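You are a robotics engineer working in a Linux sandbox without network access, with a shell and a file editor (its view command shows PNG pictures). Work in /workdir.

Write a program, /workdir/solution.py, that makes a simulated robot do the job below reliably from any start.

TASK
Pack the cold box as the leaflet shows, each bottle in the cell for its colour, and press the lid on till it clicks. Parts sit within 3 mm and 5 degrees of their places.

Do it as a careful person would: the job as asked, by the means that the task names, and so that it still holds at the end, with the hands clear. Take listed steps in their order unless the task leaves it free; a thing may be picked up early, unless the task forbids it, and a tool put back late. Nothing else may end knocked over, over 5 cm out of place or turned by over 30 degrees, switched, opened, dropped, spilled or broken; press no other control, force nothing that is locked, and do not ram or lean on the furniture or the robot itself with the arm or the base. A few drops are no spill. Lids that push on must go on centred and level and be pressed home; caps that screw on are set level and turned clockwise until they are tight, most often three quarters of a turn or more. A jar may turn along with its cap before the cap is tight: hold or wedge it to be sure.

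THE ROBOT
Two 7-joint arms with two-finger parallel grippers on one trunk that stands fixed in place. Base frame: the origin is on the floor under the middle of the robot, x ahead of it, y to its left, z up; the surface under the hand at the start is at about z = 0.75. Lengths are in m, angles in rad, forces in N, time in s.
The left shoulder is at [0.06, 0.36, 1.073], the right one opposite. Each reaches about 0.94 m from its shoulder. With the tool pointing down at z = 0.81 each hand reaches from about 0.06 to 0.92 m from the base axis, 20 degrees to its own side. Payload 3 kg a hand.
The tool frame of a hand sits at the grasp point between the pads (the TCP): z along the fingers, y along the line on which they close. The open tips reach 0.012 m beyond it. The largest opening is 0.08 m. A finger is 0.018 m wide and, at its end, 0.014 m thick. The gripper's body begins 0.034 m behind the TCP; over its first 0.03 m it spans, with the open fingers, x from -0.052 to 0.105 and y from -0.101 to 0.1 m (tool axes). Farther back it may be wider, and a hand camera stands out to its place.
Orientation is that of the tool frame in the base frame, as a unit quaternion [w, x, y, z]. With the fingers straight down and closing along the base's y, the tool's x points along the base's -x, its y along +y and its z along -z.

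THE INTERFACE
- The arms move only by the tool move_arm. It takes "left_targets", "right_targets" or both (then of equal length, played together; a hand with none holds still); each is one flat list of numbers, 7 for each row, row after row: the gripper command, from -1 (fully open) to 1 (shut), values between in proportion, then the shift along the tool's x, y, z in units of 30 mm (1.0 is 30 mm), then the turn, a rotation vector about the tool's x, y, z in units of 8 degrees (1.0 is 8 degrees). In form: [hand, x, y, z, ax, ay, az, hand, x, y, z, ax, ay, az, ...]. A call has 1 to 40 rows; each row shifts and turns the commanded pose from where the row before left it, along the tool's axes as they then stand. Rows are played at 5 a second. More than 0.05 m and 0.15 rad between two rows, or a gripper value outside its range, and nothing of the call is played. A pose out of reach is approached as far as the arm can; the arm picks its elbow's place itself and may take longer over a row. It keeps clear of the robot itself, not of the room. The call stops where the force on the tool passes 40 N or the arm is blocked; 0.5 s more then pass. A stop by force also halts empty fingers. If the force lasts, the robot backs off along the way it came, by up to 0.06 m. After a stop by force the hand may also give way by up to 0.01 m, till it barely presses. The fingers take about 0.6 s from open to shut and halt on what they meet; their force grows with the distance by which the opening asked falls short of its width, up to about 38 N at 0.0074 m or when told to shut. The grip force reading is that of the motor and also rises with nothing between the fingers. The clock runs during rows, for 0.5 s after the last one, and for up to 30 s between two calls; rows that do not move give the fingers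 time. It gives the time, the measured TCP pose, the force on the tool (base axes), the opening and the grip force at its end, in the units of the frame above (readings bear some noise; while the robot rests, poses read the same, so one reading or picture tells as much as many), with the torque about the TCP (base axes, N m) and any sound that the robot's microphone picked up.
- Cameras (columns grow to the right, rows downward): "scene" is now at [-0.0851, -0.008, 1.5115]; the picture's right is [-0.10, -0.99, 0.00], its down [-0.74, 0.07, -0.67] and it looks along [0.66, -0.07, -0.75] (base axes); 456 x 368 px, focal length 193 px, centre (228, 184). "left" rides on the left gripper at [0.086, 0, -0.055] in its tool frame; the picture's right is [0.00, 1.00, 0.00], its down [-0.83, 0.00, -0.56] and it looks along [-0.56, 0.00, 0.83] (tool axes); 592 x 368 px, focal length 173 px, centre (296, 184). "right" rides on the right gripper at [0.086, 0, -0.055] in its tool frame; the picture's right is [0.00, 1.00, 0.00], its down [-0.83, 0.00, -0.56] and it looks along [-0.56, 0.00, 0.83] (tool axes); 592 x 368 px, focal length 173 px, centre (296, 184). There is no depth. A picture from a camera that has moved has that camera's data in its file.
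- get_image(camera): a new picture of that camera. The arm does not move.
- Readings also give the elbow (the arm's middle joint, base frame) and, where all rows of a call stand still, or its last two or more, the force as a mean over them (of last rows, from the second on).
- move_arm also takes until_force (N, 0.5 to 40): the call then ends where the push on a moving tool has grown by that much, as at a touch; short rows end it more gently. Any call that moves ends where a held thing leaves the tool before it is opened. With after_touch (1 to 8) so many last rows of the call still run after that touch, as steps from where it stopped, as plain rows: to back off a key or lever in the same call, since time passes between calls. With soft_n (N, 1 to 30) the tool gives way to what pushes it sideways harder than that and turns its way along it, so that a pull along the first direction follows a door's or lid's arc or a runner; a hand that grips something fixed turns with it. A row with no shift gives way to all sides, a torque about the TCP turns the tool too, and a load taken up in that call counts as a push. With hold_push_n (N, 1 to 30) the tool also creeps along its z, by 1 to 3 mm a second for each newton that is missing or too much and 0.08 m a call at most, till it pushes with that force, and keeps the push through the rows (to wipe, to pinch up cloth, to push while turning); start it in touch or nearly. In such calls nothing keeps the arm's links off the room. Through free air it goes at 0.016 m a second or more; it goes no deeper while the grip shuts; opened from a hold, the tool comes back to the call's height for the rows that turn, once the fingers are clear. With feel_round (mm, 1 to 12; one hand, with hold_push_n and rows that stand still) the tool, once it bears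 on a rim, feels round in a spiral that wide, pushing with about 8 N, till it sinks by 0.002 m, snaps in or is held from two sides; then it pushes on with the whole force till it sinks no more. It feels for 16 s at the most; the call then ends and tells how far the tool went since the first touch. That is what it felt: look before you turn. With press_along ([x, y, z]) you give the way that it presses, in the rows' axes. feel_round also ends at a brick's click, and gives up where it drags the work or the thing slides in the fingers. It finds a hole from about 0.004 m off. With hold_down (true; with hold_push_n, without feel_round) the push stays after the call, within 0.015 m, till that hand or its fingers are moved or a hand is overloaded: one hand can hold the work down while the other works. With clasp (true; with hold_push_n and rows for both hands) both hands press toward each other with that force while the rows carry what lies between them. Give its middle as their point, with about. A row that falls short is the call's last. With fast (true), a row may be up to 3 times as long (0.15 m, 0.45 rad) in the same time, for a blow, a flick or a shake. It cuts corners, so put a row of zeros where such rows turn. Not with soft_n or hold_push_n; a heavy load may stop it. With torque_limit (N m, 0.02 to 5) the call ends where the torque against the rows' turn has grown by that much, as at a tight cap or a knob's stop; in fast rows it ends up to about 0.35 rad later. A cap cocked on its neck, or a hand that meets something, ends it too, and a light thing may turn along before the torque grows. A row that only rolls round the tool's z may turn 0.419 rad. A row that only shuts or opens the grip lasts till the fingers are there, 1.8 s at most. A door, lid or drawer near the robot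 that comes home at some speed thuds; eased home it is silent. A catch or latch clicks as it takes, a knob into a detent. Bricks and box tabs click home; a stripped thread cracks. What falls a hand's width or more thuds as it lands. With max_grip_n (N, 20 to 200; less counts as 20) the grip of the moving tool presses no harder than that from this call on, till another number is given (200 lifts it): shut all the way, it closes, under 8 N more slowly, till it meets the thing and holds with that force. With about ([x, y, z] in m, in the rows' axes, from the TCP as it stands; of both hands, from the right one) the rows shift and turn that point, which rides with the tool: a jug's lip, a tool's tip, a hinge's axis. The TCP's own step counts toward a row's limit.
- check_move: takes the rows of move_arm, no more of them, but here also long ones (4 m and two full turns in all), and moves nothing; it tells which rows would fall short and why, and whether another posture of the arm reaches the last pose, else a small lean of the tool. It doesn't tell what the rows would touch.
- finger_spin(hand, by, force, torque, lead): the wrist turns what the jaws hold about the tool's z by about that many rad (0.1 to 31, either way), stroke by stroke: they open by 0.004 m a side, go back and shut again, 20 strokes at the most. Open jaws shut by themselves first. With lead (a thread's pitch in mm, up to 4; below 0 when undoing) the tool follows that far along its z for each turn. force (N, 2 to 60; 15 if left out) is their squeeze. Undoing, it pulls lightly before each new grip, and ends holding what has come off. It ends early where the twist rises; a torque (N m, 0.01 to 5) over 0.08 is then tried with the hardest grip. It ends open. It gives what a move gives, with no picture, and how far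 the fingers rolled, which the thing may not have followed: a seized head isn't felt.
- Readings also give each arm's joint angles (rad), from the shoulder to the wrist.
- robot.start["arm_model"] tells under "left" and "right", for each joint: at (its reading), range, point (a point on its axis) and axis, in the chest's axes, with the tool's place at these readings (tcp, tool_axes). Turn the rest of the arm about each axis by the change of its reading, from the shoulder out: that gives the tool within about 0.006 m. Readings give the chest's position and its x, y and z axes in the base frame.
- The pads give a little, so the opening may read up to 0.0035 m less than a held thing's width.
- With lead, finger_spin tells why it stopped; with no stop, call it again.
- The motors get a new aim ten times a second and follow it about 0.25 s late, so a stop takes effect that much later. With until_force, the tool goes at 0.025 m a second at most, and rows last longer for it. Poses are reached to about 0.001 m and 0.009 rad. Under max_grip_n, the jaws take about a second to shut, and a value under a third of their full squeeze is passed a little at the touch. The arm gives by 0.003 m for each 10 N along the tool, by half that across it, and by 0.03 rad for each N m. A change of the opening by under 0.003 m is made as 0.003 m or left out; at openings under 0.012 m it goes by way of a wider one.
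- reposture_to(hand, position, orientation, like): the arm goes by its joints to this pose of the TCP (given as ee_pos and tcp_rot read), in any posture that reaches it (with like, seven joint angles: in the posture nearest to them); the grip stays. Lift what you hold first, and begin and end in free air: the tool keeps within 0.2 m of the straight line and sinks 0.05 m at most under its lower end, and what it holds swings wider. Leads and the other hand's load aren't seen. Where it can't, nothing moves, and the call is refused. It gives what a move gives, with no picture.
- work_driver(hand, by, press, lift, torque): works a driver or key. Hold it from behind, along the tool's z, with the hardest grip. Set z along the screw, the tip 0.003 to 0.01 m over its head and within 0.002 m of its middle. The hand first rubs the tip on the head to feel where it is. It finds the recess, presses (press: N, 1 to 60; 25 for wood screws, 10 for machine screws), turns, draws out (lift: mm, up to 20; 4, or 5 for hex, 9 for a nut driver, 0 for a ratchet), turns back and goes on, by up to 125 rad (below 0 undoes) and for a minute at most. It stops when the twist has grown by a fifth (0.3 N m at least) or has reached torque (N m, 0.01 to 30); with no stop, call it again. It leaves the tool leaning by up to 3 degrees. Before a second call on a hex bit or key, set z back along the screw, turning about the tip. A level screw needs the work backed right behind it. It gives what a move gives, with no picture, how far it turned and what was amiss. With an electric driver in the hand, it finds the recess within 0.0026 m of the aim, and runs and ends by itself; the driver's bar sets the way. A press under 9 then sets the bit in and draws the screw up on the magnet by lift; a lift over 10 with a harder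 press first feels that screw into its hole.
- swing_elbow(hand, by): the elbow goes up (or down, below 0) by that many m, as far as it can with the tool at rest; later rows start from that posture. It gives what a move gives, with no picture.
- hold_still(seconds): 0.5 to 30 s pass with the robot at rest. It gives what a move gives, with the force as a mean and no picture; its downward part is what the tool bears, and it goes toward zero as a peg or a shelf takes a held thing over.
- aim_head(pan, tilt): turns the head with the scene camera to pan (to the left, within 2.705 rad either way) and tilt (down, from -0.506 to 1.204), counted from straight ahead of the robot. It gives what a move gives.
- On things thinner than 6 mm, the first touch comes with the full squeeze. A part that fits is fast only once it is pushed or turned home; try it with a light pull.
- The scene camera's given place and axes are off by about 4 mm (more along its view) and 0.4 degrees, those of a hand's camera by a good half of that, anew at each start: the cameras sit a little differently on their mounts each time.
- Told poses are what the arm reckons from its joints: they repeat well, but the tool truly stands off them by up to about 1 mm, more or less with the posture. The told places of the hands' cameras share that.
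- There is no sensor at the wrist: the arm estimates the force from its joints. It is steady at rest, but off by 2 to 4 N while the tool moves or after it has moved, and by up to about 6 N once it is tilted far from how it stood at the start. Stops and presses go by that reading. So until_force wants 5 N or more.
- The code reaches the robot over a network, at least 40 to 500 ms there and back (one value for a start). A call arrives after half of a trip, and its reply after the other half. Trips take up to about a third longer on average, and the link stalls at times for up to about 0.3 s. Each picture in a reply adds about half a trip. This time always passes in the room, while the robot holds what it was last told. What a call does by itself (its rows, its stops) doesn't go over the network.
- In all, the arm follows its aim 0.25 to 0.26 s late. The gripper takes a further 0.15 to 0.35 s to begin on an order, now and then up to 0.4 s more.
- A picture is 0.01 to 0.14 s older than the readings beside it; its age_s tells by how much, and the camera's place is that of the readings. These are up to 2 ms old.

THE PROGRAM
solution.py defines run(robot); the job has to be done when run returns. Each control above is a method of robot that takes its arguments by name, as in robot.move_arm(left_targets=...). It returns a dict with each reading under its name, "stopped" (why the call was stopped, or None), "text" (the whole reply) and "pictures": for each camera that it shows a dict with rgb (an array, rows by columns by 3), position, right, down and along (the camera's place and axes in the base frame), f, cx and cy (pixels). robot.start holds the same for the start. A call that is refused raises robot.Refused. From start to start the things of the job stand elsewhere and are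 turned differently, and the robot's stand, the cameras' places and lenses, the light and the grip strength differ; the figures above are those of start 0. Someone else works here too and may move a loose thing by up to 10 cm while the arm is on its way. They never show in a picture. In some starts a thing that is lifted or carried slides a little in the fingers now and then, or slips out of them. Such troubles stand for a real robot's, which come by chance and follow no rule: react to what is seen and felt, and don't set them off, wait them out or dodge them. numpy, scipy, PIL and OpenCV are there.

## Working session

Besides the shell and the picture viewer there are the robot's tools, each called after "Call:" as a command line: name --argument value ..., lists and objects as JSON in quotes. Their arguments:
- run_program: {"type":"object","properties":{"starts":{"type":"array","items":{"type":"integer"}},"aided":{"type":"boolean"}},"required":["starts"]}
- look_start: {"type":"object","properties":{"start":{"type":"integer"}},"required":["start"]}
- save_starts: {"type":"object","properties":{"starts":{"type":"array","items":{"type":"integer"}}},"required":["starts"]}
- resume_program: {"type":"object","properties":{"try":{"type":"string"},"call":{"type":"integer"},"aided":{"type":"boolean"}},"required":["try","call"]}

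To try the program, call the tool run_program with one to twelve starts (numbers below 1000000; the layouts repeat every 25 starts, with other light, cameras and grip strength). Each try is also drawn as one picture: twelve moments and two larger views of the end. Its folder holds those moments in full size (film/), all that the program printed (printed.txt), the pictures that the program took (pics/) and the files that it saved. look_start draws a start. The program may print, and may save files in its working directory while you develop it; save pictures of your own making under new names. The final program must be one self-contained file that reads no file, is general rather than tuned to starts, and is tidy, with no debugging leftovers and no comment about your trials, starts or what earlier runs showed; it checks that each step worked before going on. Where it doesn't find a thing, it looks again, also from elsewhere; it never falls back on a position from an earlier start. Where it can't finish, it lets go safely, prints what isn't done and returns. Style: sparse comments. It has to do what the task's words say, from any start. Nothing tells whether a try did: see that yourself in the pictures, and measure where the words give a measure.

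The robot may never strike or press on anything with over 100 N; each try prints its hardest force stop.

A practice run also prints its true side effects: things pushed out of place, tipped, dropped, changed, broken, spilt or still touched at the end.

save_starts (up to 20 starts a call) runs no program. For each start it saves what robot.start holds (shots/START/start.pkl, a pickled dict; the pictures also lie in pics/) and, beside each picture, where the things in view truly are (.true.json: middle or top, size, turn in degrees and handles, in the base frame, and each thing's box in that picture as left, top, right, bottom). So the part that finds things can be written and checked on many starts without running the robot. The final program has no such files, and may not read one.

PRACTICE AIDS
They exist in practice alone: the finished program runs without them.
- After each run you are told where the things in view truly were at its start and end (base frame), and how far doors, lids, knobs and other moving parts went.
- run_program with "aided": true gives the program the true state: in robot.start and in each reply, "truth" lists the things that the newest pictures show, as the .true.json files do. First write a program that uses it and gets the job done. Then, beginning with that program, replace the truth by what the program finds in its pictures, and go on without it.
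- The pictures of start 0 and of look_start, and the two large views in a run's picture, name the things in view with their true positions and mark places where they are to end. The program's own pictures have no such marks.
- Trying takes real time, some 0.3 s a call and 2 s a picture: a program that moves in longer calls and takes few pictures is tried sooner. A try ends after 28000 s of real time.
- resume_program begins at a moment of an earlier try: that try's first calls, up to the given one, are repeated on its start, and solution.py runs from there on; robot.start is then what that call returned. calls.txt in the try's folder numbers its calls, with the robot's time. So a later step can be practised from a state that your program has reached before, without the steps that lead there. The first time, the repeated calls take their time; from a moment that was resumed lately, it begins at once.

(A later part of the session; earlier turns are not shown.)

```bash
cd /workdir; for s in 151 153 155 152; do echo == $s; grep -h -E 'STOP|SCOOP|STAGE|PLAN|fallen| pack |under|shut| up |TROUBLE| set |still .* divider' runs/072_start$s/log.txt | cut -c1-190 | head -60; done
```

```text
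== 151
 37.8 #21 v9 PLAN long divider left [0.0 0.0 55.0] lean 0 skew 180 drop 0.028 cost 1.07 from [-30.0 -124.0 0.0] tilt 0.0278 to [0.0 0.0 16.0]
 51.8 #28 v11 shut 2.2 37.9 [-0.0 -0.3 54.5]
 80.0 #43 v15 PLAN short divider left [0.0 0.0 55.0] lean 0 skew 180 drop 0.019 cost 1.18 from [-95.0 -180.0 0.0] tilt 0.0278 to [-25.0 0.1 16.1]
 92.4 #50 v17 shut 2.8 37.6 [0.4 0.0 54.2]
 97.0 #53 v17 STOP row 2 made-up: the held thing left the tool
 97.0 #53 v17 TROUBLE the left hand did not get through (made-up: the held thing left the tool)
127.2 #72 v24 still short divider 0.867 301
127.2 #72 v24 still short divider 0.801 343
127.2 #72 v24 still ice pack 0.945 338
127.2 #72 v24 still ice pack 0.962 313
127.2 #72 v24 PLAN short divider left [0.0 0.0 55.0] lean 0 skew 0 drop 0.019 cost 1.28 from [-95.2 -179.4 0.5] tilt 0.586 to [-25.0 0.1 16.1]
143.3 #79 v26 shut 2.8 38.5 [-0.4 -0.0 54.8]
179.8 #96 v30 PLAN short divider left [18.0 0.0 55.0] lean 0 skew 180 drop 0.019 cost 2.47 from [35.0 -180.0 0.0] tilt 0.0278 to [24.0 0.2 16.0]
193.4 #103 v32 shut 2.2 38.2 [17.7 0.5 53.8]
200.5 #106 v32 STOP row 14 made-up: the held thing left the tool
200.5 #106 v32 TROUBLE the left hand did not get through (made-up: the held thing left the tool)
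222.9 #124 v39 still short divider 0.412 352
222.9 #124 v39 fallen short divider 0.903 572 [57.8 -9.8 76.1] [1.0 0.2 -0.1]
222.9 #124 v39    pack [-0.5 -1.0 44.0] tilt 0 z [16.0 72.0]
222.9 #124 v39    pack [-25.5 -1.0 44.0] tilt 0 z [16.0 72.0]
222.9 #124 v39    pack [58.5 -9.2 76.0] tilt 93 z [62.0 90.0]
222.9 #124 v39 still ice pack 0.922 328
222.9 #124 v39 still ice pack 0.945 298
222.9 #124 v39 SCOOP left cost 3.37 attack 68 style [-54.3 0.0 22.0] [1.0 0.0 0.0] tcp [61.5 -46.8 92.6] z [-0.1 0.2 -1.0] to [-95.0 -180.0 49.3] putz [-0.0 0.0 -1.0]
242.7 #130 v41 under [0.3 -0.1 -3.5 0.3 5.3 1.7] [-0.6 0.1 0.2]
242.7 #131 v42    pack [-25.5 -1.0 44.0] tilt 0 z [16.0 72.0]
242.7 #131 v42    pack [58.5 -9.2 76.0] tilt 93 z [62.0 90.0]
244.4 #132 v42 shut 0 [-8.0 -0.7 8.3]
244.4 #133 v43    pack [-24.5 1.0 44.0] tilt 0 z [16.0 72.0]
244.4 #133 v43    pack [57.5 -1.2 75.0] tilt 94 z [62.0 89.0]
250.3 #134 v43 up 0 [-1.5 0.1 -1.6]
250.3 #135 v44    pack [-24.5 1.0 44.0] tilt 0 z [16.0 72.0]
250.3 #135 v44    pack [57.5 -1.2 74.0] tilt 92 z [61.0 88.0]
250.3 #135 v44 TROUBLE the short divider did not come up
288.4 #161 v51 still short divider 0.344 235
288.4 #161 v51 fallen short divider 0.867 465 [56.8 -2.4 74.8] [1.0 0.2 -0.0]
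288.4 #161 v51    pack [-0.5 -0.0 44.0] tilt 0 z [16.0 72.0]
288.4 #161 v51    pack [-24.5 1.0 44.0] tilt 0 z [16.0 72.0]
288.4 #161 v51    pack [57.5 -1.2 74.0] tilt 92 z [61.0 88.0]
288.4 #161 v51 still ice pack 0.964 397
288.4 #161 v51 still ice pack 0.97 327
288.4 #161 v51 SCOOP left cost 3.97 attack 68 style [-33.3 0.0 61.0] [0.0 0.0 -1.0] tcp [80.7 -29.4 88.9] z [-0.4 -0.3 -0.9] to [-95.0 -180.0 28.0] putz [-0.0 0.0 -1.0]
311.0 #167 v53 under [-0.1 -0.1 0.0 -2.0 4.3 -1.2] [-0.9 -0.1 0.9]
311.0 #168 v54    pack [-24.5 1.0 44.0] tilt 0 z [16.0 72.0]
311.0 #168 v54    pack [57.5 -1.2 74.0] tilt 92 z [61.0 88.0]
312.7 #169 v54 shut 0 [-2.3 0.3 0.9]
312.7 #170 v55    pack [-25.5 1.0 44.0] tilt 0 z [16.0 72.0]
312.7 #170 v55    pack [37.5 -7.2 76.0] tilt 89 z [63.0 89.0]
318.6 #171 v55 up 0 [-1.1 0.7 -2.1]
318.6 #172 v56    pack [-25.5 1.0 44.0] tilt 0 z [16.0 72.0]
318.6 #172 v56    pack [37.5 -7.2 76.0] tilt 89 z [63.0 89.0]
318.6 #172 v56 TROUBLE the short divider did not come up
341.8 #190 v63 still short divider 0.358 236
341.8 #190 v63 fallen short divider 0.863 529 [36.6 -7.6 76.0] [1.0 -0.1 0.0]
341.8 #190 v63    pack [-0.5 -0.0 44.0] tilt 0 z [16.0 72.0]
341.8 #190 v63    pack [-25.5 1.0 44.0] tilt 0 z [16.0 72.0]
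341.8 #190 v63    pack [37.5 -7.2 76.0] tilt 89 z [63.0 89.0]
341.8 #190 v63 still ice pack 0.964 406
341.8 #190 v63 still ice pack 0.965 333
341.8 #190 v63 SCOOP left cost 2.85 attack 57 style [16.6 -0.0 61.0] [0.0 0.0 -1.0] tcp [59.5 -23.6 87.0] z [-0.5 -0.2 -0.8] to [-95.0 -180.0 28.0] putz [-0.0 0.0 -1.0]
== 153
 48.1 #28 v12 PLAN long divider left [0.0 0.0 55.0] lean 0 skew 180 drop 0.028 cost 0.451 from [-30.0 -124.0 -0.0] tilt 0.0288 to [-0.2 0.8 16.2]
 62.0 #35 v14 shut 2.1 41.2 [0.6 0.5 55.0]
 66.1 #38 v14 STOP row 1 made-up: the held thing left the tool
 66.1 #38 v14 TROUBLE the left hand did not get through (made-up: the held thing left the tool)
 90.3 #56 v21 still long divider 0.522 484
 90.3 #56 v21 fallen long divider 0.923 381 [-29.9 -149.9 17.8] [0.0 -1.0 0.0]
 90.3 #56 v21    pack [-30.9 -150.6 17.1] tilt 90 z [16.0 19.0]
 90.3 #56 v21    pack [-95.2 -179.6 28.1] tilt 0 z [0.0 56.0]
 90.3 #56 v21    pack [34.9 -180.9 28.2] tilt 2 z [0.0 56.0]
 90.3 #56 v21 still short divider 0.881 289
 90.3 #56 v21 still short divider 0.85 354
 90.3 #56 v21 still ice pack 0.982 329
 90.3 #56 v21 still ice pack 0.973 271
 90.3 #56 v21 SCOOP left cost 3.17 attack 68 style [0.0 0.0 61.0] [0.0 0.0 -1.0] tcp [-29.9 -168.0 25.8] z [-0.0 0.4 -0.9] to [-30.0 -124.0 28.0] putz [0.0 -0.0 -1.0]
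113.5 #62 v23 under [0.3 0.3 0.6 3.2 4.6 -2.9] [-1.5 -2.4 0.7]
113.5 #63 v24    pack [-30.9 -150.6 17.1] tilt 90 z [16.0 19.0]
119.5 #64 v24 shut 13.4 [-5.3 1.3 10.9]
119.5 #65 v25    pack [-31.6 -144.2 21.1] tilt 82 z [16.0 26.0]
121.7 #66 v25 STOP stopped in row 8 (left hand): the force on the tool passed its limit at 40 N (the readings are from after the stop); the commanded pose is now the measured one
121.7 #66 v25 up 4.2 [-6.7 -0.4 7.7]
121.7 #67 v26    pack [-31.6 -144.2 32.1] tilt 53 z [14.0 50.0]
121.7 #67 v26 TROUBLE the long divider did not come up
128.2 #73 v28 set 18.8 [-2.7 -1.3 0.6]
140.9 #79 v29 set 0.467 [-1.4 0.8 1.6]
163.4 #95 v36 still long divider 0.857 486
163.4 #95 v36 still short divider 0.879 293
163.4 #95 v36 still short divider 0.815 355
163.4 #95 v36 still ice pack 0.952 330
163.4 #95 v36 still ice pack 0.966 287
163.4 #95 v36 PLAN long divider left [0.0 0.0 55.0] lean 0 skew 0 drop 0.028 cost 0.451 from [-30.0 -124.0 -0.0] tilt 0.0288 to [-0.2 0.8 16.2]
179.0 #102 v38 shut 2.1 40.6 [0.0 0.0 55.4]
206.7 #117 v42 PLAN short divider left [0.0 0.0 55.0] lean 0 skew 180 drop 0.019 cost 0.333 from [-95.0 -180.0 -0.0] tilt 0.0288 to [-25.0 0.8 16.1]
218.6 #124 v44 shut 2.7 41.3 [0.5 -0.5 54.5]
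254.1 #141 v48 PLAN short divider left [0.0 0.0 52.0] lean 0 skew 180 drop 0.019 cost 0.291 from [35.0 -180.0 0.0] tilt 0.0288 to [23.9 1.0 16.7]
267.6 #148 v50 shut 2.7 40.8 [0.4 -0.4 51.8]
272.5 #151 v50 STOP row 4 made-up: the held thing left the tool
272.5 #151 v50 TROUBLE the left hand did not get through (made-up: the held thing left the tool)
296.9 #169 v57 still short divider 0.528 360
296.9 #169 v57 fallen short divider 0.845 468 [33.8 -153.6 27.9] [0.0 0.0 1.0]
296.9 #169 v57    pack [-1.3 -0.6 44.2] tilt 0 z [16.0 72.0]
296.9 #169 v57    pack [-26.1 0.1 44.1] tilt 0 z [16.0 72.0]
296.9 #169 v57    pack [33.5 -154.0 28.2] tilt 0 z [0.0 56.0]
296.9 #169 v57 still ice pack 0.957 374
296.9 #169 v57 still ice pack 0.974 310
296.9 #169 v57 PLAN short divider left [0.0 0.0 55.0] lean 0 skew 0 drop 0.019 cost 0.485 from [33.7 -153.7 -0.1] tilt 0.095 to [23.9 1.0 16.7]
315.6 #176 v59 shut 2.7 40.8 [-0.1 0.3 54.8]
== 155
 53.2 #28 v12 PLAN long divider left [0.0 0.0 52.0] lean 0 skew 180 drop 0.028 cost 0.458 from [-30.0 -124.0 0.0] tilt 0.0565 to [0.1 -0.1 16.2]
 69.6 #35 v14 shut 2.3 35.7 [0.6 -0.1 51.7]
101.1 #50 v18 PLAN short divider left [0.0 0.0 52.0] lean 0 skew 180 drop 0.019 cost 0.329 from [-95.0 -180.0 0.0] tilt 0.0565 to [-24.8 0.2 16.5]
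115.2 #57 v20 shut 2.6 36.4 [-0.6 0.3 51.6]
155.6 #74 v24 PLAN short divider left [0.0 0.0 52.0] lean -10 skew 180 drop 0.019 cost 0.439 from [35.0 -180.0 0.0] tilt 0.0565 to [25.9 -1.2 15.9]
171.3 #81 v26 shut 2.6 36.1 [-0.1 0.7 51.9]
177.1 #84 v26 STOP row 5 made-up: the held thing left the tool
177.1 #84 v26 TROUBLE the left hand did not get through (made-up: the held thing left the tool)
205.8 #102 v33 still short divider 0.462 359
205.8 #102 v33 fallen short divider 0.723 479 [34.1 -153.0 28.6] [0.0 -0.0 1.0]
205.8 #102 v33    pack [2.1 -0.8 44.0] tilt 0 z [16.0 72.0]
205.8 #102 v33    pack [-23.4 -1.0 44.0] tilt 0 z [16.0 72.0]
205.8 #102 v33    pack [34.0 -152.0 28.2] tilt 0 z [0.0 56.0]
205.8 #102 v33 still ice pack 0.961 379
205.8 #102 v33 still ice pack 0.957 315
205.8 #102 v33 PLAN short divider left [0.0 0.0 55.0] lean 0 skew 180 drop 0.019 cost 0.506 from [34.0 -152.9 0.6] tilt 0.332 to [25.9 -1.2 15.9]
227.4 #109 v35 shut 2.6 35.5 [-0.4 -0.1 55.1]
== 152
 52.9 #28 v12 PLAN long divider left [-45.0 0.0 55.0] lean 0 skew 180 drop 0.028 cost 2.47 from [-30.0 -124.0 0.0] tilt 0.0287 to [0.9 0.1 16.2]
 69.2 #35 v14 shut 2.5 20 [-44.9 -0.2 55.1]
 75.7 #38 v14 STOP row 8 made-up: the held thing left the tool
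 75.7 #38 v14 TROUBLE the left hand did not get through (made-up: the held thing left the tool)
102.0 #56 v21 still long divider 0.508 470
102.0 #56 v21 fallen long divider 0 0 [101.0 35.0 -31.3] [-0.1 0.4 -0.9]
102.0 #56 v21    pack [-1.1 24.3 71.0] tilt 69 z [59.0 83.0]
102.0 #56 v21    pack [-94.8 -179.2 28.1] tilt 0 z [0.0 56.0]
102.0 #56 v21    pack [35.3 -179.5 28.1] tilt 0 z [0.0 56.0]
122.4 #65 v25 fallen long divider 0.552 66 [134.1 -8.3 -2.6] [-0.0 -0.8 0.6]
122.4 #65 v25    pack [-1.1 24.3 71.0] tilt 69 z [59.0 83.0]
122.4 #65 v25    pack [-94.8 -179.2 28.1] tilt 0 z [0.0 56.0]
122.4 #65 v25    pack [35.3 -179.5 28.1] tilt 0 z [0.0 56.0]
134.9 #71 v28 fallen long divider 0.629 199 [128.5 -3.1 -18.3] [0.1 -0.6 0.8]
134.9 #71 v28    pack [-1.1 24.3 71.0] tilt 69 z [59.0 83.0]
134.9 #71 v28    pack [-94.8 -179.2 28.1] tilt 0 z [0.0 56.0]
134.9 #71 v28    pack [35.3 -179.5 28.1] tilt 0 z [0.0 56.0]
154.1 #78 v31 fallen long divider 0.521 125 [130.6 -27.9 -32.3] [-0.0 0.8 -0.6]
154.1 #78 v31    pack [-1.1 24.3 71.0] tilt 69 z [59.0 83.0]
154.1 #78 v31    pack [-94.8 -179.2 28.1] tilt 0 z [0.0 56.0]
154.1 #78 v31    pack [35.3 -179.5 28.1] tilt 0 z [0.0 56.0]
154.1 #78 v31 still short divider 0.82 131
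154.1 #78 v31 still short divider 0.788 238
154.1 #78 v31 still ice pack 0.937 342
154.1 #78 v31 still ice pack 0.947 319
154.1 #78 v31 TROUBLE the long divider is not in sight
180.8 #92 v38 fallen long divider 0.4 5 [135.2 2.3 -11.9] [-0.1 -0.4 0.9]
180.8 #92 v38    pack [-1.1 24.3 71.0] tilt 69 z [59.0 83.0]
180.8 #92 v38    pack [-94.8 -179.2 28.1] tilt 0 z [0.0 56.0]
180.8 #92 v38    pack [35.3 -179.5 28.1] tilt 0 z [0.0 56.0]
199.3 #101 v42 fallen long divider 0.549 176 [129.8 -11.3 -8.9] [-0.1 0.5 -0.9]
199.3 #101 v42    pack [-1.1 24.3 71.0] tilt 69 z [59.0 83.0]
199.3 #101 v42    pack [-94.8 -179.2 28.1] tilt 0 z [0.0 56.0]
199.3 #101 v42    pack [35.3 -179.5 28.1] tilt 0 z [0.0 56.0]
210.5 #107 v45 fallen long divider 0.529 213 [127.2 -7.9 -10.3] [0.2 -0.6 0.8]
210.5 #107 v45    pack [-1.1 24.3 71.0] tilt 69 z [59.0 83.0]
210.5 #107 v45    pack [-94.8 -179.2 28.1] tilt 0 z [0.0 56.0]
210.5 #107 v45    pack [35.3 -179.5 28.1] tilt 0 z [0.0 56.0]
234.1 #118 v48 fallen long divider 0.479 77 [127.0 -30.1 -28.8] [-0.1 0.5 -0.9]
234.1 #118 v48    pack [-1.1 24.3 71.0] tilt 69 z [59.0 83.0]
234.1 #118 v48    pack [-94.8 -179.2 28.1] tilt 0 z [0.0 56.0]
234.1 #118 v48    pack [35.3 -179.5 28.1] tilt 0 z [0.0 56.0]
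234.1 #118 v48 still short divider 0.829 290
234.1 #118 v48 still short divider 0.783 243
234.1 #118 v48 still ice pack 0.935 334
234.1 #118 v48 still ice pack 0.966 299
234.1 #118 v48 TROUBLE the long divider is not in sight
260.3 #132 v55 fallen long divider 0.0131 5 [132.3 1.3 -7.1] [-0.1 -0.4 0.9]
260.3 #132 v55    pack [-1.1 24.3 71.0] tilt 69 z [59.0 83.0]
260.3 #132 v55    pack [-94.8 -179.2 28.1] tilt 0 z [0.0 56.0]
260.3 #132 v55    pack [35.3 -179.5 28.1] tilt 0 z [0.0 56.0]
284.2 #145 v59 fallen long divider 0.672 128 [132.1 -7.3 -13.5] [-0.1 0.5 -0.9]
284.2 #145 v59    pack [-1.1 24.3 71.0] tilt 69 z [59.0 83.0]
284.2 #145 v59    pack [-94.8 -179.2 28.1] tilt 0 z [0.0 56.0]
284.2 #145 v59    pack [35.3 -179.5 28.1] tilt 0 z [0.0 56.0]
297.0 #151 v62 fallen long divider 0.667 159 [131.8 -6.7 -14.3] [-0.1 0.5 -0.9]
297.0 #151 v62    pack [-1.1 24.3 71.0] tilt 69 z [59.0 83.0]
297.0 #151 v62    pack [-94.8 -179.2 28.1] tilt 0 z [0.0 56.0]
297.0 #151 v62    pack [35.3 -179.5 28.1] tilt 0 z [0.0 56.0]
314.0 #158 v65 fallen long divider 0.446 188 [132.8 -8.4 -4.5] [0.1 -0.8 0.6]
```

```bash
cd /workdir/dev; ls; cat build.sh; wc -l p[0-9]_*.py; mkdir -p /workdir/keep/v072; cp p[0-9]_*.py /workdir/keep/v072/; ls /workdir/keep
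```

```text
base0.py
bd.py
build.sh
chk.py
crop.py
devhead.py
drop.py
drop2.py
e1.py
e10.py
e11.py
e12.py
e13.py
e2.py
e3.py
e4.py
e5.py
e6.py
e7.py
e8.py
e9.py
ed.py
lab.py
lg.sh
m1.py
m2.py
meas.py
mont.py
mv.py
p1_geo.py
p2_arm.py
p3_see.py
p4_move.py
p5_find.py
p6_bench.py
p7_hand.py
p8_job.py
r43.sh
res.py
slip.py
t0.py
t1.py
t10.py
t11.py
t12.py
t13.py
t14.py
t15.py
t16.py
t17.py
t18.py
t19.py
t2.py
t20.py
t21.py
t22.py
t23.py
t24.py
t25.py
t26.py
t27.py
t28.py
t3.py
t30.py
t31.py
t32.py
t33.py
t4.py
t40.py
t41.py
t42.py
t43.py
t44.py
t45.py
t46.py
t47.py
t5.py
t50.py
t51.py
t52.py
t53.py
t54.py
t55.py
t56.py
t57.py
t58.py
t59.py
t6.py
t60.py
t61.py
t62.py
t63.py
t64.py
t65.py
t7.py
t70.py
t71.py
t72.py
t73.py
t74.py
t75.py
t76.py
t77.py
t8.py
t80.py
t81.py
t9.py
util.py
x.py
x_off.py
#!/bin/bash
# build.sh [extra files]: development build; build.sh final: tidy build
cd /workdir/dev
if [ "$1" = final ]; then cat p[0-9]_*.py | grep -v '#DEV$' | sed -e :a -e '/^\n*$/{$d;N;ba' -e '}' > ../solution.py; else cat p[0-9]_*.py devhead.py "$@" > ../solution.py; fi
python -m py_compile ../solution.py && rm -rf ../__pycache__; wc -l ../solution.py
   355 p1_geo.py
   237 p2_arm.py
   284 p3_see.py
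   277 p4_move.py
   333 p5_find.py
   228 p6_bench.py
   378 p7_hand.py
   286 p8_job.py
  2378 total
v051
v056
v061
v064
v070
v072
```

```bash
cd /workdir/dev; cat p5_find.py
```

```text
# ---------------------------------------------------------------- finding things

def in_sight(view, points, things):
    """The pixels of points, and which of them are in the picture with none of the things in the way."""
    pixels = view.project(points)
    seen = View.sample(view.usable, pixels) > 0.99
    for thing in solid(things):
        if seen.any():
            seen[seen] = ~hidden(view.eye[:3, 3], points[seen], thing.solids(), -0.001)
    return pixels, seen


def shows_colour(view, thing, at, others):
    """How much of what the view has of a bottle, were it there, is in its colour. Other things pass."""
    if thing.kind != 'bottle':
        return 1.0
    pixels, seen = in_sight(view, carry(at, BOTTLE_CORE[BOTTLE_CORE[:, 2] > 0.06]), others)
    return View.sample(view.colours(pale=0.88)[thing.colour], pixels)[seen].mean() if seen.any() else 1.0


def calibrate(box, views, things):
    """Learns a hand camera's mount from its views of the box, and returns the fit of the box."""
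    camera = views[0].camera
    camera.mount, camera.known = np.eye(4), False
    spread = (0.008, 0.008, 0.003, 0.002, 0.002, 0.015)
    guess = max((Fit(box.shape, box.at, spread, [v], things) for v in views), key=lambda f: f.match).at
    apart = []
    for view in views:
        fit = best_fit(box.shape, [guess, box.at], spread, [view], things)
        apart.append(fit.at @ inv(view.eye @ twist(fit.x[12:18]) @ inv(view.eye) @ fit.at) @ fit.at)
    guess = flat(*guess[:2, 3], TABLE + BOARD_THICK, yaw_of(guess))
    for height in (0.02, 0.0006):
        fit = Fit(box.shape, guess, (0.01, 0.01, height, 0.001, 0.001, 0.03), views, things, apart=apart)
        dev('calib', height, fit.match, fit.x[2] * 1e3, fit.x[6:12] * 1e3)  #DEV
        camera.mount, apart = fit.mount, [fit.at] * len(views)
        if abs(fit.moved[2]) > 0.006:
            break
    camera.known = True
    learn_white(camera, box, views)
    return fit


def learn_white(camera, box, views):
    """Takes the camera's colour cast from the white box."""
    rim = np.vstack([np.linspace(a, b, 20) for a, b in outline(0.122, 0.0545, RIM)])
    shades = []
    for view in views:
        pixels, seen = in_sight(view, carry(box.at, rim), [])
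        shades += [s for s in View.sample(view.rgb, pixels)[seen] if s.min() > 25 and s.max() < 245]
    if len(shades) > 10:
        white = np.median(shades / np.mean(shades, axis=1, keepdims=True), axis=0)
        camera.gains = np.clip(1 / white, 0.75, 1.3).astype(np.float32)


def edge_picture(view, slack):
    """For each of eight directions, where the picture has an edge that runs so, give or take some pixels."""
    smooth = cv2.GaussianBlur(view.rgb, (0, 0), 0.7)
    gx, gy = (cv2.Sobel(smooth, -1, *order, scale=1 / 8) for order in ((1, 0), (0, 1)))
    xx, yy, xy = (gx * gx).sum(2), (gy * gy).sum(2), (gx * gy).sum(2)
    strength = ramp(np.hypot(xx - yy, 2 * xy) ** 0.25, 1.0, 2.4) * view.usable
    runs = np.arctan2(2 * xy, xx - yy) / 2 + np.pi / 2
    layers = [strength * ramp(np.abs(wrap(2 * (runs - k * np.pi / 8))) / 2, 0.4, 0.25) for k in range(8)]
    layers = np.stack([cv2.GaussianBlur(cv2.dilate(layer.astype(np.float32), np.ones((slack, slack))), (0, 0), 1.2)
                       for layer in layers], 2)
    return layers - 0.7 * layers.mean(2, keepdims=True)


def search_edges(lines, face, colour, plane, z, yaws, views, count, allowed):
    """The places on the plane where the views best show these lines, and this colour at the face's points."""
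    lines = np.array(lines, float)
    pieces = np.maximum(1, np.linalg.norm(lines[:, 1] - lines[:, 0], axis=1) // 0.04).astype(int)
    points = np.vstack([np.linspace(a, b, 2 * n + 1)[1::2] for (a, b), n in zip(lines, pieces)])
    ways = np.repeat(unit(lines[:, 1] - lines[:, 0]), pieces, axis=0)
    cells = plane.points(z)[allowed]
    total, shown, coloured, looked = np.zeros((4, len(yaws), len(cells)))
    for view in views:
        picture, tint, eye = edge_picture(view, 5), view.colours()[colour], inv(view.eye)
        origins = carry(eye, cells).astype(np.float32)[:, None]
        for k, yaw in enumerate(yaws):
            axes = (eye @ plane.frame @ flat(0, 0, 0, yaw))[:3, :3].T
            local = origins + (np.vstack([points, face]) @ axes).astype(np.float32)
            col, row = np.moveaxis(np.clip(view.pixels(local), 0, view.size - 1).astype(int), -1, 0)
            n, along = len(points), (ways @ axes).astype(np.float32)
            run = along[:, :2] * local[:, :n, 2:] - local[:, :n, :2] * along[:, 2:]
            layer = np.round(np.arctan2(run[..., 1], run[..., 0]) * 8 / np.pi).astype(int) % 8
            total[k] += picture[row[:, :n], col[:, :n], layer].mean(1)
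            shown[k] += view.usable[row[:, :n], col[:, :n]].mean(1)
            coloured[k] += tint[row[:, n:], col[:, n:]].mean(1)
            looked[k] += view.usable[row[:, n:], col[:, n:]].mean(1)
    scores = np.full((len(yaws), *allowed.shape), -9.0)
    scores[:, allowed] = total / (shown + 0.5) + 0.6 * coloured / (looked + 0.5)
    return [T for _, T in plane.peaks(scores, yaws, z, count, 0.025)]


def find_leaflet(board, views, things):
    plane, shape = Plane(board.at, -0.6, 0.7, 0.1, 0.45, 0.012), SHAPES['leaflet']
    face = carry(SLANT, np.insert(patch(-0.19, 0.19, -0.14, 0.14, 0.093), 2, 0, axis=1))
    guesses = search_edges(shape.lines, face, 'white', plane, -BOARD_THICK, np.radians(np.arange(-24, 25, 4)), views, 4,
                           np.ones(plane.x.shape, bool))
    return best_fit(shape, guesses, (0.012, 0.012, 0.002, 0.015, 0.003, 0.04), views, things)


# Where the leaflet's two bottle steps draw the left, middle and right bottle: across and up the sheet.
DRAWN_ROWS = ((1, ((-0.065, -0.016), (-0.0515, -0.019), (-0.038, -0.022))),
              (-1, ((0.0345, -0.023), (0.048, -0.026), (0.061, -0.029))))


def read_leaflet(leaflet, view):
    """The bottles as (column, row, colour) in the leaflet's order; None where that isn't clear."""
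    maps, cells = view.colours(pale=0.83), []
    spot, shifts = patch(-0.003, 0.003, -0.005, 0.005, 0.001), patch(-0.005, 0.005, -0.005, 0.005, 0.001)
    for row, drawn in DRAWN_ROWS:
        points = shifts[:, None, None] + np.array(drawn)[:, None] + spot
        pixels = view.project(carry(leaflet.at @ SLANT, np.insert(points, 2, 0, axis=3)))
        shares = np.stack([View.sample(maps[c], pixels).mean(2) for c in FLAVOURS], 2)
        ranked = np.sort(shares, axis=2)
        lead = ranked[..., -1] - ranked[..., -2]
        best = lead.sum(1).argmax()
        dev('read', shifts[best] * 1e3, lead[best] * 10)  #DEV
        if lead[best].min() < 0.3:
            return None
        cells += [(column, row, FLAVOURS[k]) for column, k in zip((-1, 0, 1), shares[best].argmax(1))]
    return cells


def find_lid(board, views, things):
    plane = Plane(board.at, -0.55, 0.55, -0.25, 0.2, 0.008)
    allowed = (np.abs(plane.x) > 0.19) | (np.abs(plane.y) > 0.12)
    for view in views:
        allowed &= View.sample(view.usable, view.project(plane.points(LID_BODY))) > 0
    if not allowed.any():
        return None
    lines = outline(0.1342, 0.0666, LID_BODY) + outline(0.1342, 0.0666, 0) + outline(0.0444, 0.0126, LID_TOP)
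    face = np.insert(patch(-0.11, 0.11, -0.045, 0.045, 0.044), 2, LID_BODY, axis=1)
    guesses = search_edges(lines, face, 'white', plane, 0, np.radians(np.arange(0, 180, 5)), views, 5, allowed)
    return best_fit(SHAPES['lid'], guesses, (0.01, 0.01, 0.004, 0.03, 0.03, 0.08), views, things)


def support(board, point):
    """The height of the box's floor, the board or the table at a point, in the box frame."""
    x, y, _ = np.moveaxis(carry(inv(board.at), point), -1, 0)
    x0, x1, y0, y1 = BOARD_SPAN
    in_box, on_board = (np.abs(x) < 0.118) & (np.abs(y) < 0.0505), (x > x0) & (x < x1) & (y > y0) & (y < y1)
    return np.select([in_box, on_board], [FLOOR, 0], -BOARD_THICK)


def levelled(T):
    """The same pose of a round thing, spun so that its y axis is level."""
    axis = T[:3, 2]
    return pose(T[:3, 3], turn([0, 0, np.arctan2(axis[1], axis[0])]) @ turn([0, tilt_of(T), 0]))


def tumbled(shape, T, quarters):
    """The pose turned head over heels about the shape's middle, by quarter turns."""
    return T @ pose(shape.middle, turn([0, quarters * np.pi / 2, 0])) @ pose(-shape.middle)


PRINT = np.array([(x, y, z) for x, z in patch(-0.03, 0.03, 0.047, 0.059, 0.003) for y in (-0.01, 0.01)])


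def print_up(T, views, things):
    """The same pose of an ice pack, with the edge that lies nearer to its print counted as its top."""
    lead, things = 0, things + [Thing('ice pack', T)]
    other = tumbled(SHAPES['ice pack'], T, 2)
    for view in views:
        paleness = view.rgb.min(2) / (view.rgb.max(2) + 1)
        (upper, seen), (lower, also_seen) = (in_sight(view, carry(P, PRINT), things) for P in (T, other))
        lead += (View.sample(paleness, upper) - View.sample(paleness, lower))[seen & also_seen].sum()
    dev('print', lead)  #DEV
    return T if lead + T[2, 2] > 0 else other


BOTTLE_CORE = np.array([(0, 0, z) for z in (0.008, 0.025, 0.045, 0.062, 0.075, 0.086)]
                       + [(r * np.cos(a), r * np.sin(a), z) for r, z in ((0.015, 0.01), (0.015, 0.055), (0.009, 0.085))
                          for a in np.arange(4) * np.pi / 2])


def colour_volumes(plane, heights, views, things):
    """For each bottle colour, how well all views agree that a cell is filled with it."""
    points = np.stack([plane.points(z) for z in heights]).reshape(-1, 3)
    maps = [view.colours() for view in views]
    pixels = [view.project(points) for view in views]
    votes = {c: np.array([View.sample(m[c], p) for m, p in zip(maps, pixels)]) for c in (*FLAVOURS, 'white')}
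    coloured = sum(votes[c] for c in FLAVOURS)
    likely = coloured.sum(0) > 0.9
    seen = np.zeros(coloured.shape, bool)
    seen[:, likely] = [in_sight(view, points[likely], things)[1] for view in views]
    volumes = {}
    for colour in FLAVOURS:
        weight = seen * np.clip(1 - 0.7 * (coloured - votes[colour]) - 0.4 * votes['white'], 0, 1)
        volumes[colour] = ((weight * votes[colour]).sum(0) / (weight.sum(0) + 0.4)).reshape(-1, *plane.x.shape)
    return volumes


def find_bottles(board, views, things, wanted):
    """Bottles of the wanted colours that stand, lean or lie among the other things, the clearest first."""
    plane = Plane(board.at, -0.6, 0.7, -0.27, 0.25, 0.006)
    heights = np.arange(-0.006, 0.1, plane.cell)
    volumes = colour_volumes(plane, heights, views, things)
    stances = [np.eye(3)] + [turn([0, 0, yaw]) @ turn([0, tilt, 0]) for tilt in np.radians((25, 38, 50, 63, 76, 90))
                             for yaw in np.arange(24) * np.pi / 12]
    shape, corner = SHAPES['bottle'], np.array([plane.x[0, 0], plane.y[0, 0], heights[0]])
    cells = np.stack(np.meshgrid(heights, plane.y[:, 0], plane.x[0], indexing='ij')[::-1], -1)
    wanted, found = list(wanted), []

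    def candidates(colour):
        volume, props = volumes[colour], solid(things + found)
        rows, cols = np.nonzero(volume[2:10].max(0) > 0.4)
        spots = np.c_[plane.x[rows, cols], plane.y[rows, cols], np.zeros(len(rows))]
        options = []
        for axes in stances if len(spots) else []:
            feet = spots - axes @ shape.middle
            feet[:, 2] = support(board, carry(board.at, feet * 0.5 + spots * 0.5)) + 0.0211 * np.hypot(*axes[:2, 2])
            index = np.round((feet[:, None] + BOTTLE_CORE @ axes.T - corner) / plane.cell).astype(int)[..., ::-1]
            scores = volume[tuple(np.moveaxis(np.clip(index, 0, np.array(volume.shape) - 1), -1, 0))].mean(1)
            if 0.1 < axes[2, 2] < 1:
                cap_room = gaps(carry(board.at, feet + 0.08 * axes[:, 2]), props)
                scores *= 1 - 0.4 * ramp(np.abs(cap_room - 0.018), 0.007, 0.014)
            options.append((scores.max(), board.at @ pose(feet[scores.argmax()], axes)))
        return sorted(options, key=lambda o: -o[0])

    while wanted:
        colour, options = max(((c, candidates(c)) for c in set(wanted)), key=lambda o: o[1][0][0] if o[1] else 0)
        if not options or options[0][0] < 0.22:
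            break
        middle, guesses = carry(options[0][1], shape.middle), []
        for score, T in options:
            if (score > 0.7 * options[0][0] and np.linalg.norm(carry(T, shape.middle) - middle) < 0.045
                    and all(T[:3, 2] @ other[:3, 2] < 0.96 for other in guesses)):
                guesses.append(T)
        fit = None
        for guess in guesses[:8]:
            other = fit_bottle(guess, board, views, things + found, 0.005)
            fit = other if fit is None or other.merit > fit.merit else fit
            if fit.match > 0.8:
                break
        bottle = Thing('bottle', fit.at, colour)
        dev('bottle', colour, options[0][0], fit.match, carry(inv(board.at), bottle.middle()) * 1e3, np.degrees(tilt_of(fit.at)))  #DEV
        local = carry(inv(inv(board.at) @ fit.at), cells) - shape.middle
        for volume in volumes.values():
            volume[(np.hypot(local[..., 0], local[..., 1]) < 0.026) & (np.abs(local[..., 2]) < 0.052)] = 0
        if fit.match > max(0.4, 0.98 - 1.2 * options[0][0]):
            found.append(bottle)
            wanted.remove(colour)
    return found


def fit_bottle(guess, board, views, things, spread):
    """Fits a loose bottle, which stands on the board or the table unless it clearly lies or leans on something."""
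    shape = SHAPES['bottle']
    if tilt_of(guess) > 0.15:
        fit = Fit(shape, guess, (spread, spread, spread, 25 * spread, 25 * spread, 0), views, things)
        if tilt_of(fit.at) > 0.2:
            room = gaps(carry(fit.at, shape.hull), solid(things))
            unsteady = max(abs(room[shape.hull[:, 2] < 0.03].min()), abs(room[shape.hull[:, 2] > 0.045].min()))
            dev('   steady', unsteady * 1e3, fit.match, fit.merit, np.degrees(tilt_of(fit.at)))  #DEV
            fit.merit -= 0.2 * fit.count * ramp(unsteady, 0.004, 0.014)
            fit.at = levelled(fit.at)
            return fit
        guess = fit.at
    x, y, _ = carry(inv(board.at), carry(guess, shape.middle))
    standing = board.at @ flat(x, y, support(board, guess[:3, 3]))
    return Fit(shape, standing, (spread, spread, 0.001, 0.01, 0.01, 0), views, things)


def silhouette_search(shape, middle, views, masks, things):
    """Some poses near a point in which the shape's bounding block covers most of the colour and little else."""
    random, half = np.random.default_rng(0), np.ptp(shape.hull, axis=0) / 2
    sheaves = []
    for view, mask in zip(views, masks):
        eye = view.eye[:3, 3]
        across = np.linalg.svd((middle - eye)[None])[2][1:]
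        grid = patch(-1, 1, -1, 1, 0.04 + 1.7 * half.min()) * max(0.075, shape.radius + 0.015)
        spots = middle + 0.03 * unit(eye - middle) + grid @ across
        pixels, seen = in_sight(view, spots, things)
        votes = View.sample(mask, pixels)
        counted = (votes > 0) | (votes < 0) & seen
        sheaves.append((eye, (spots - eye)[counted].astype(np.float32), votes[counted]))

    def score(places, axes):
        total = 0
        for eye, rays, votes in sheaves:
            start = np.einsum('nij,ni->nj', axes, eye - places).astype(np.float32)[..., None]
            slow = 1 / (axes.transpose(0, 2, 1).astype(np.float32) @ rays.T + 1e-9)
            cross, depth = -start * slow, half[:, None].astype(np.float32) * np.abs(slow)
            total = total + ((cross - depth).max(1) < (cross + depth).min(1)) @ votes
        return total

    for seed in range(4):
        places = middle + 0.012 * random.normal(size=(900, 3))
        axes = Rotation.random(900, random_state=seed).as_matrix()
        for size, kept in zip(np.geomspace(1, 0.08, 12), np.geomspace(30, 1, 12).astype(int)):
            best = np.tile(np.argsort(-score(places, axes))[:kept], 240 // kept)
            steps = size * random.normal(size=(len(best), 6)) * (np.arange(len(best)) >= kept)[:, None]
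            places, axes = places[best] + 0.009 * steps[:, :3], axes[best] @ turn(0.25 * steps[:, 3:])
        yield pose(places[0], axes[0]) @ pose(-shape.middle)


def find_fallen(thing, board, views, things):
    """The fit of a coloured part that may have come to rest in any way; or None."""
    shape, masks = thing.shape, []
    for view in views:
        maps = view.colours()
        masks.append(2 * cv2.morphologyEx(maps[thing.colour], cv2.MORPH_CLOSE, np.ones((3, 3))) - view.usable)
        if thing.kind == 'bottle':
            masks[-1] += 0.7 * maps['white']
        for twin in (t for t in things if t.colour == thing.colour):
            pixels, seen = in_sight(view, carry(twin.at, shape.hull), [t for t in things if t is not twin])
            if seen.any():
                hull = cv2.convexHull(pixels[seen].round().astype(np.int32))
                cv2.polylines(cv2.fillConvexPoly(masks[-1], hull, 0), [hull], True, 0, 5)
    plane, heights = Plane(board.at, -0.6, 0.7, -0.27, 0.25, 0.006), np.arange(0, 0.15, 0.006)
    points = np.stack([plane.points(z) for z in heights])
    votes = np.array([View.sample(mask, view.project(points)) for view, mask in zip(views, masks)])
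    likely = np.maximum(votes, 0).sum(0) > 1.2
    votes = votes[:, likely] * [in_sight(view, points[likely], things)[1] for view in views]
    volume = np.zeros(likely.shape)
    volume[likely] = np.maximum(0, votes.sum(0) / (np.abs(votes).sum(0) + 0.7)) ** 3
    volume = gaussian_filter(volume, 3, mode='constant')
    if not volume.any():
        return None
    poses = silhouette_search(shape, points.reshape(-1, 3)[volume.argmax()], views, masks, things)
    quarters = (0, 1) if thing.kind == 'ice pack' else (0, 2)
    guesses = [tumbled(shape, T, k) for T in poses for k in quarters]
    fit = best_fit(shape, guesses, (0.004, 0.004, 0.005, 0.08, 0.08, 0.06), views, things)
    fit = Fit(shape, fit.at, (0.002, 0.002, 0.002, 0.03, 0.03, 0.03), views, things)
    if thing.kind == 'ice pack':
        fit.at = print_up(fit.at, views, things)
    elif isinstance(shape, Round):
        fit.at = levelled(fit.at)
    return fit
```

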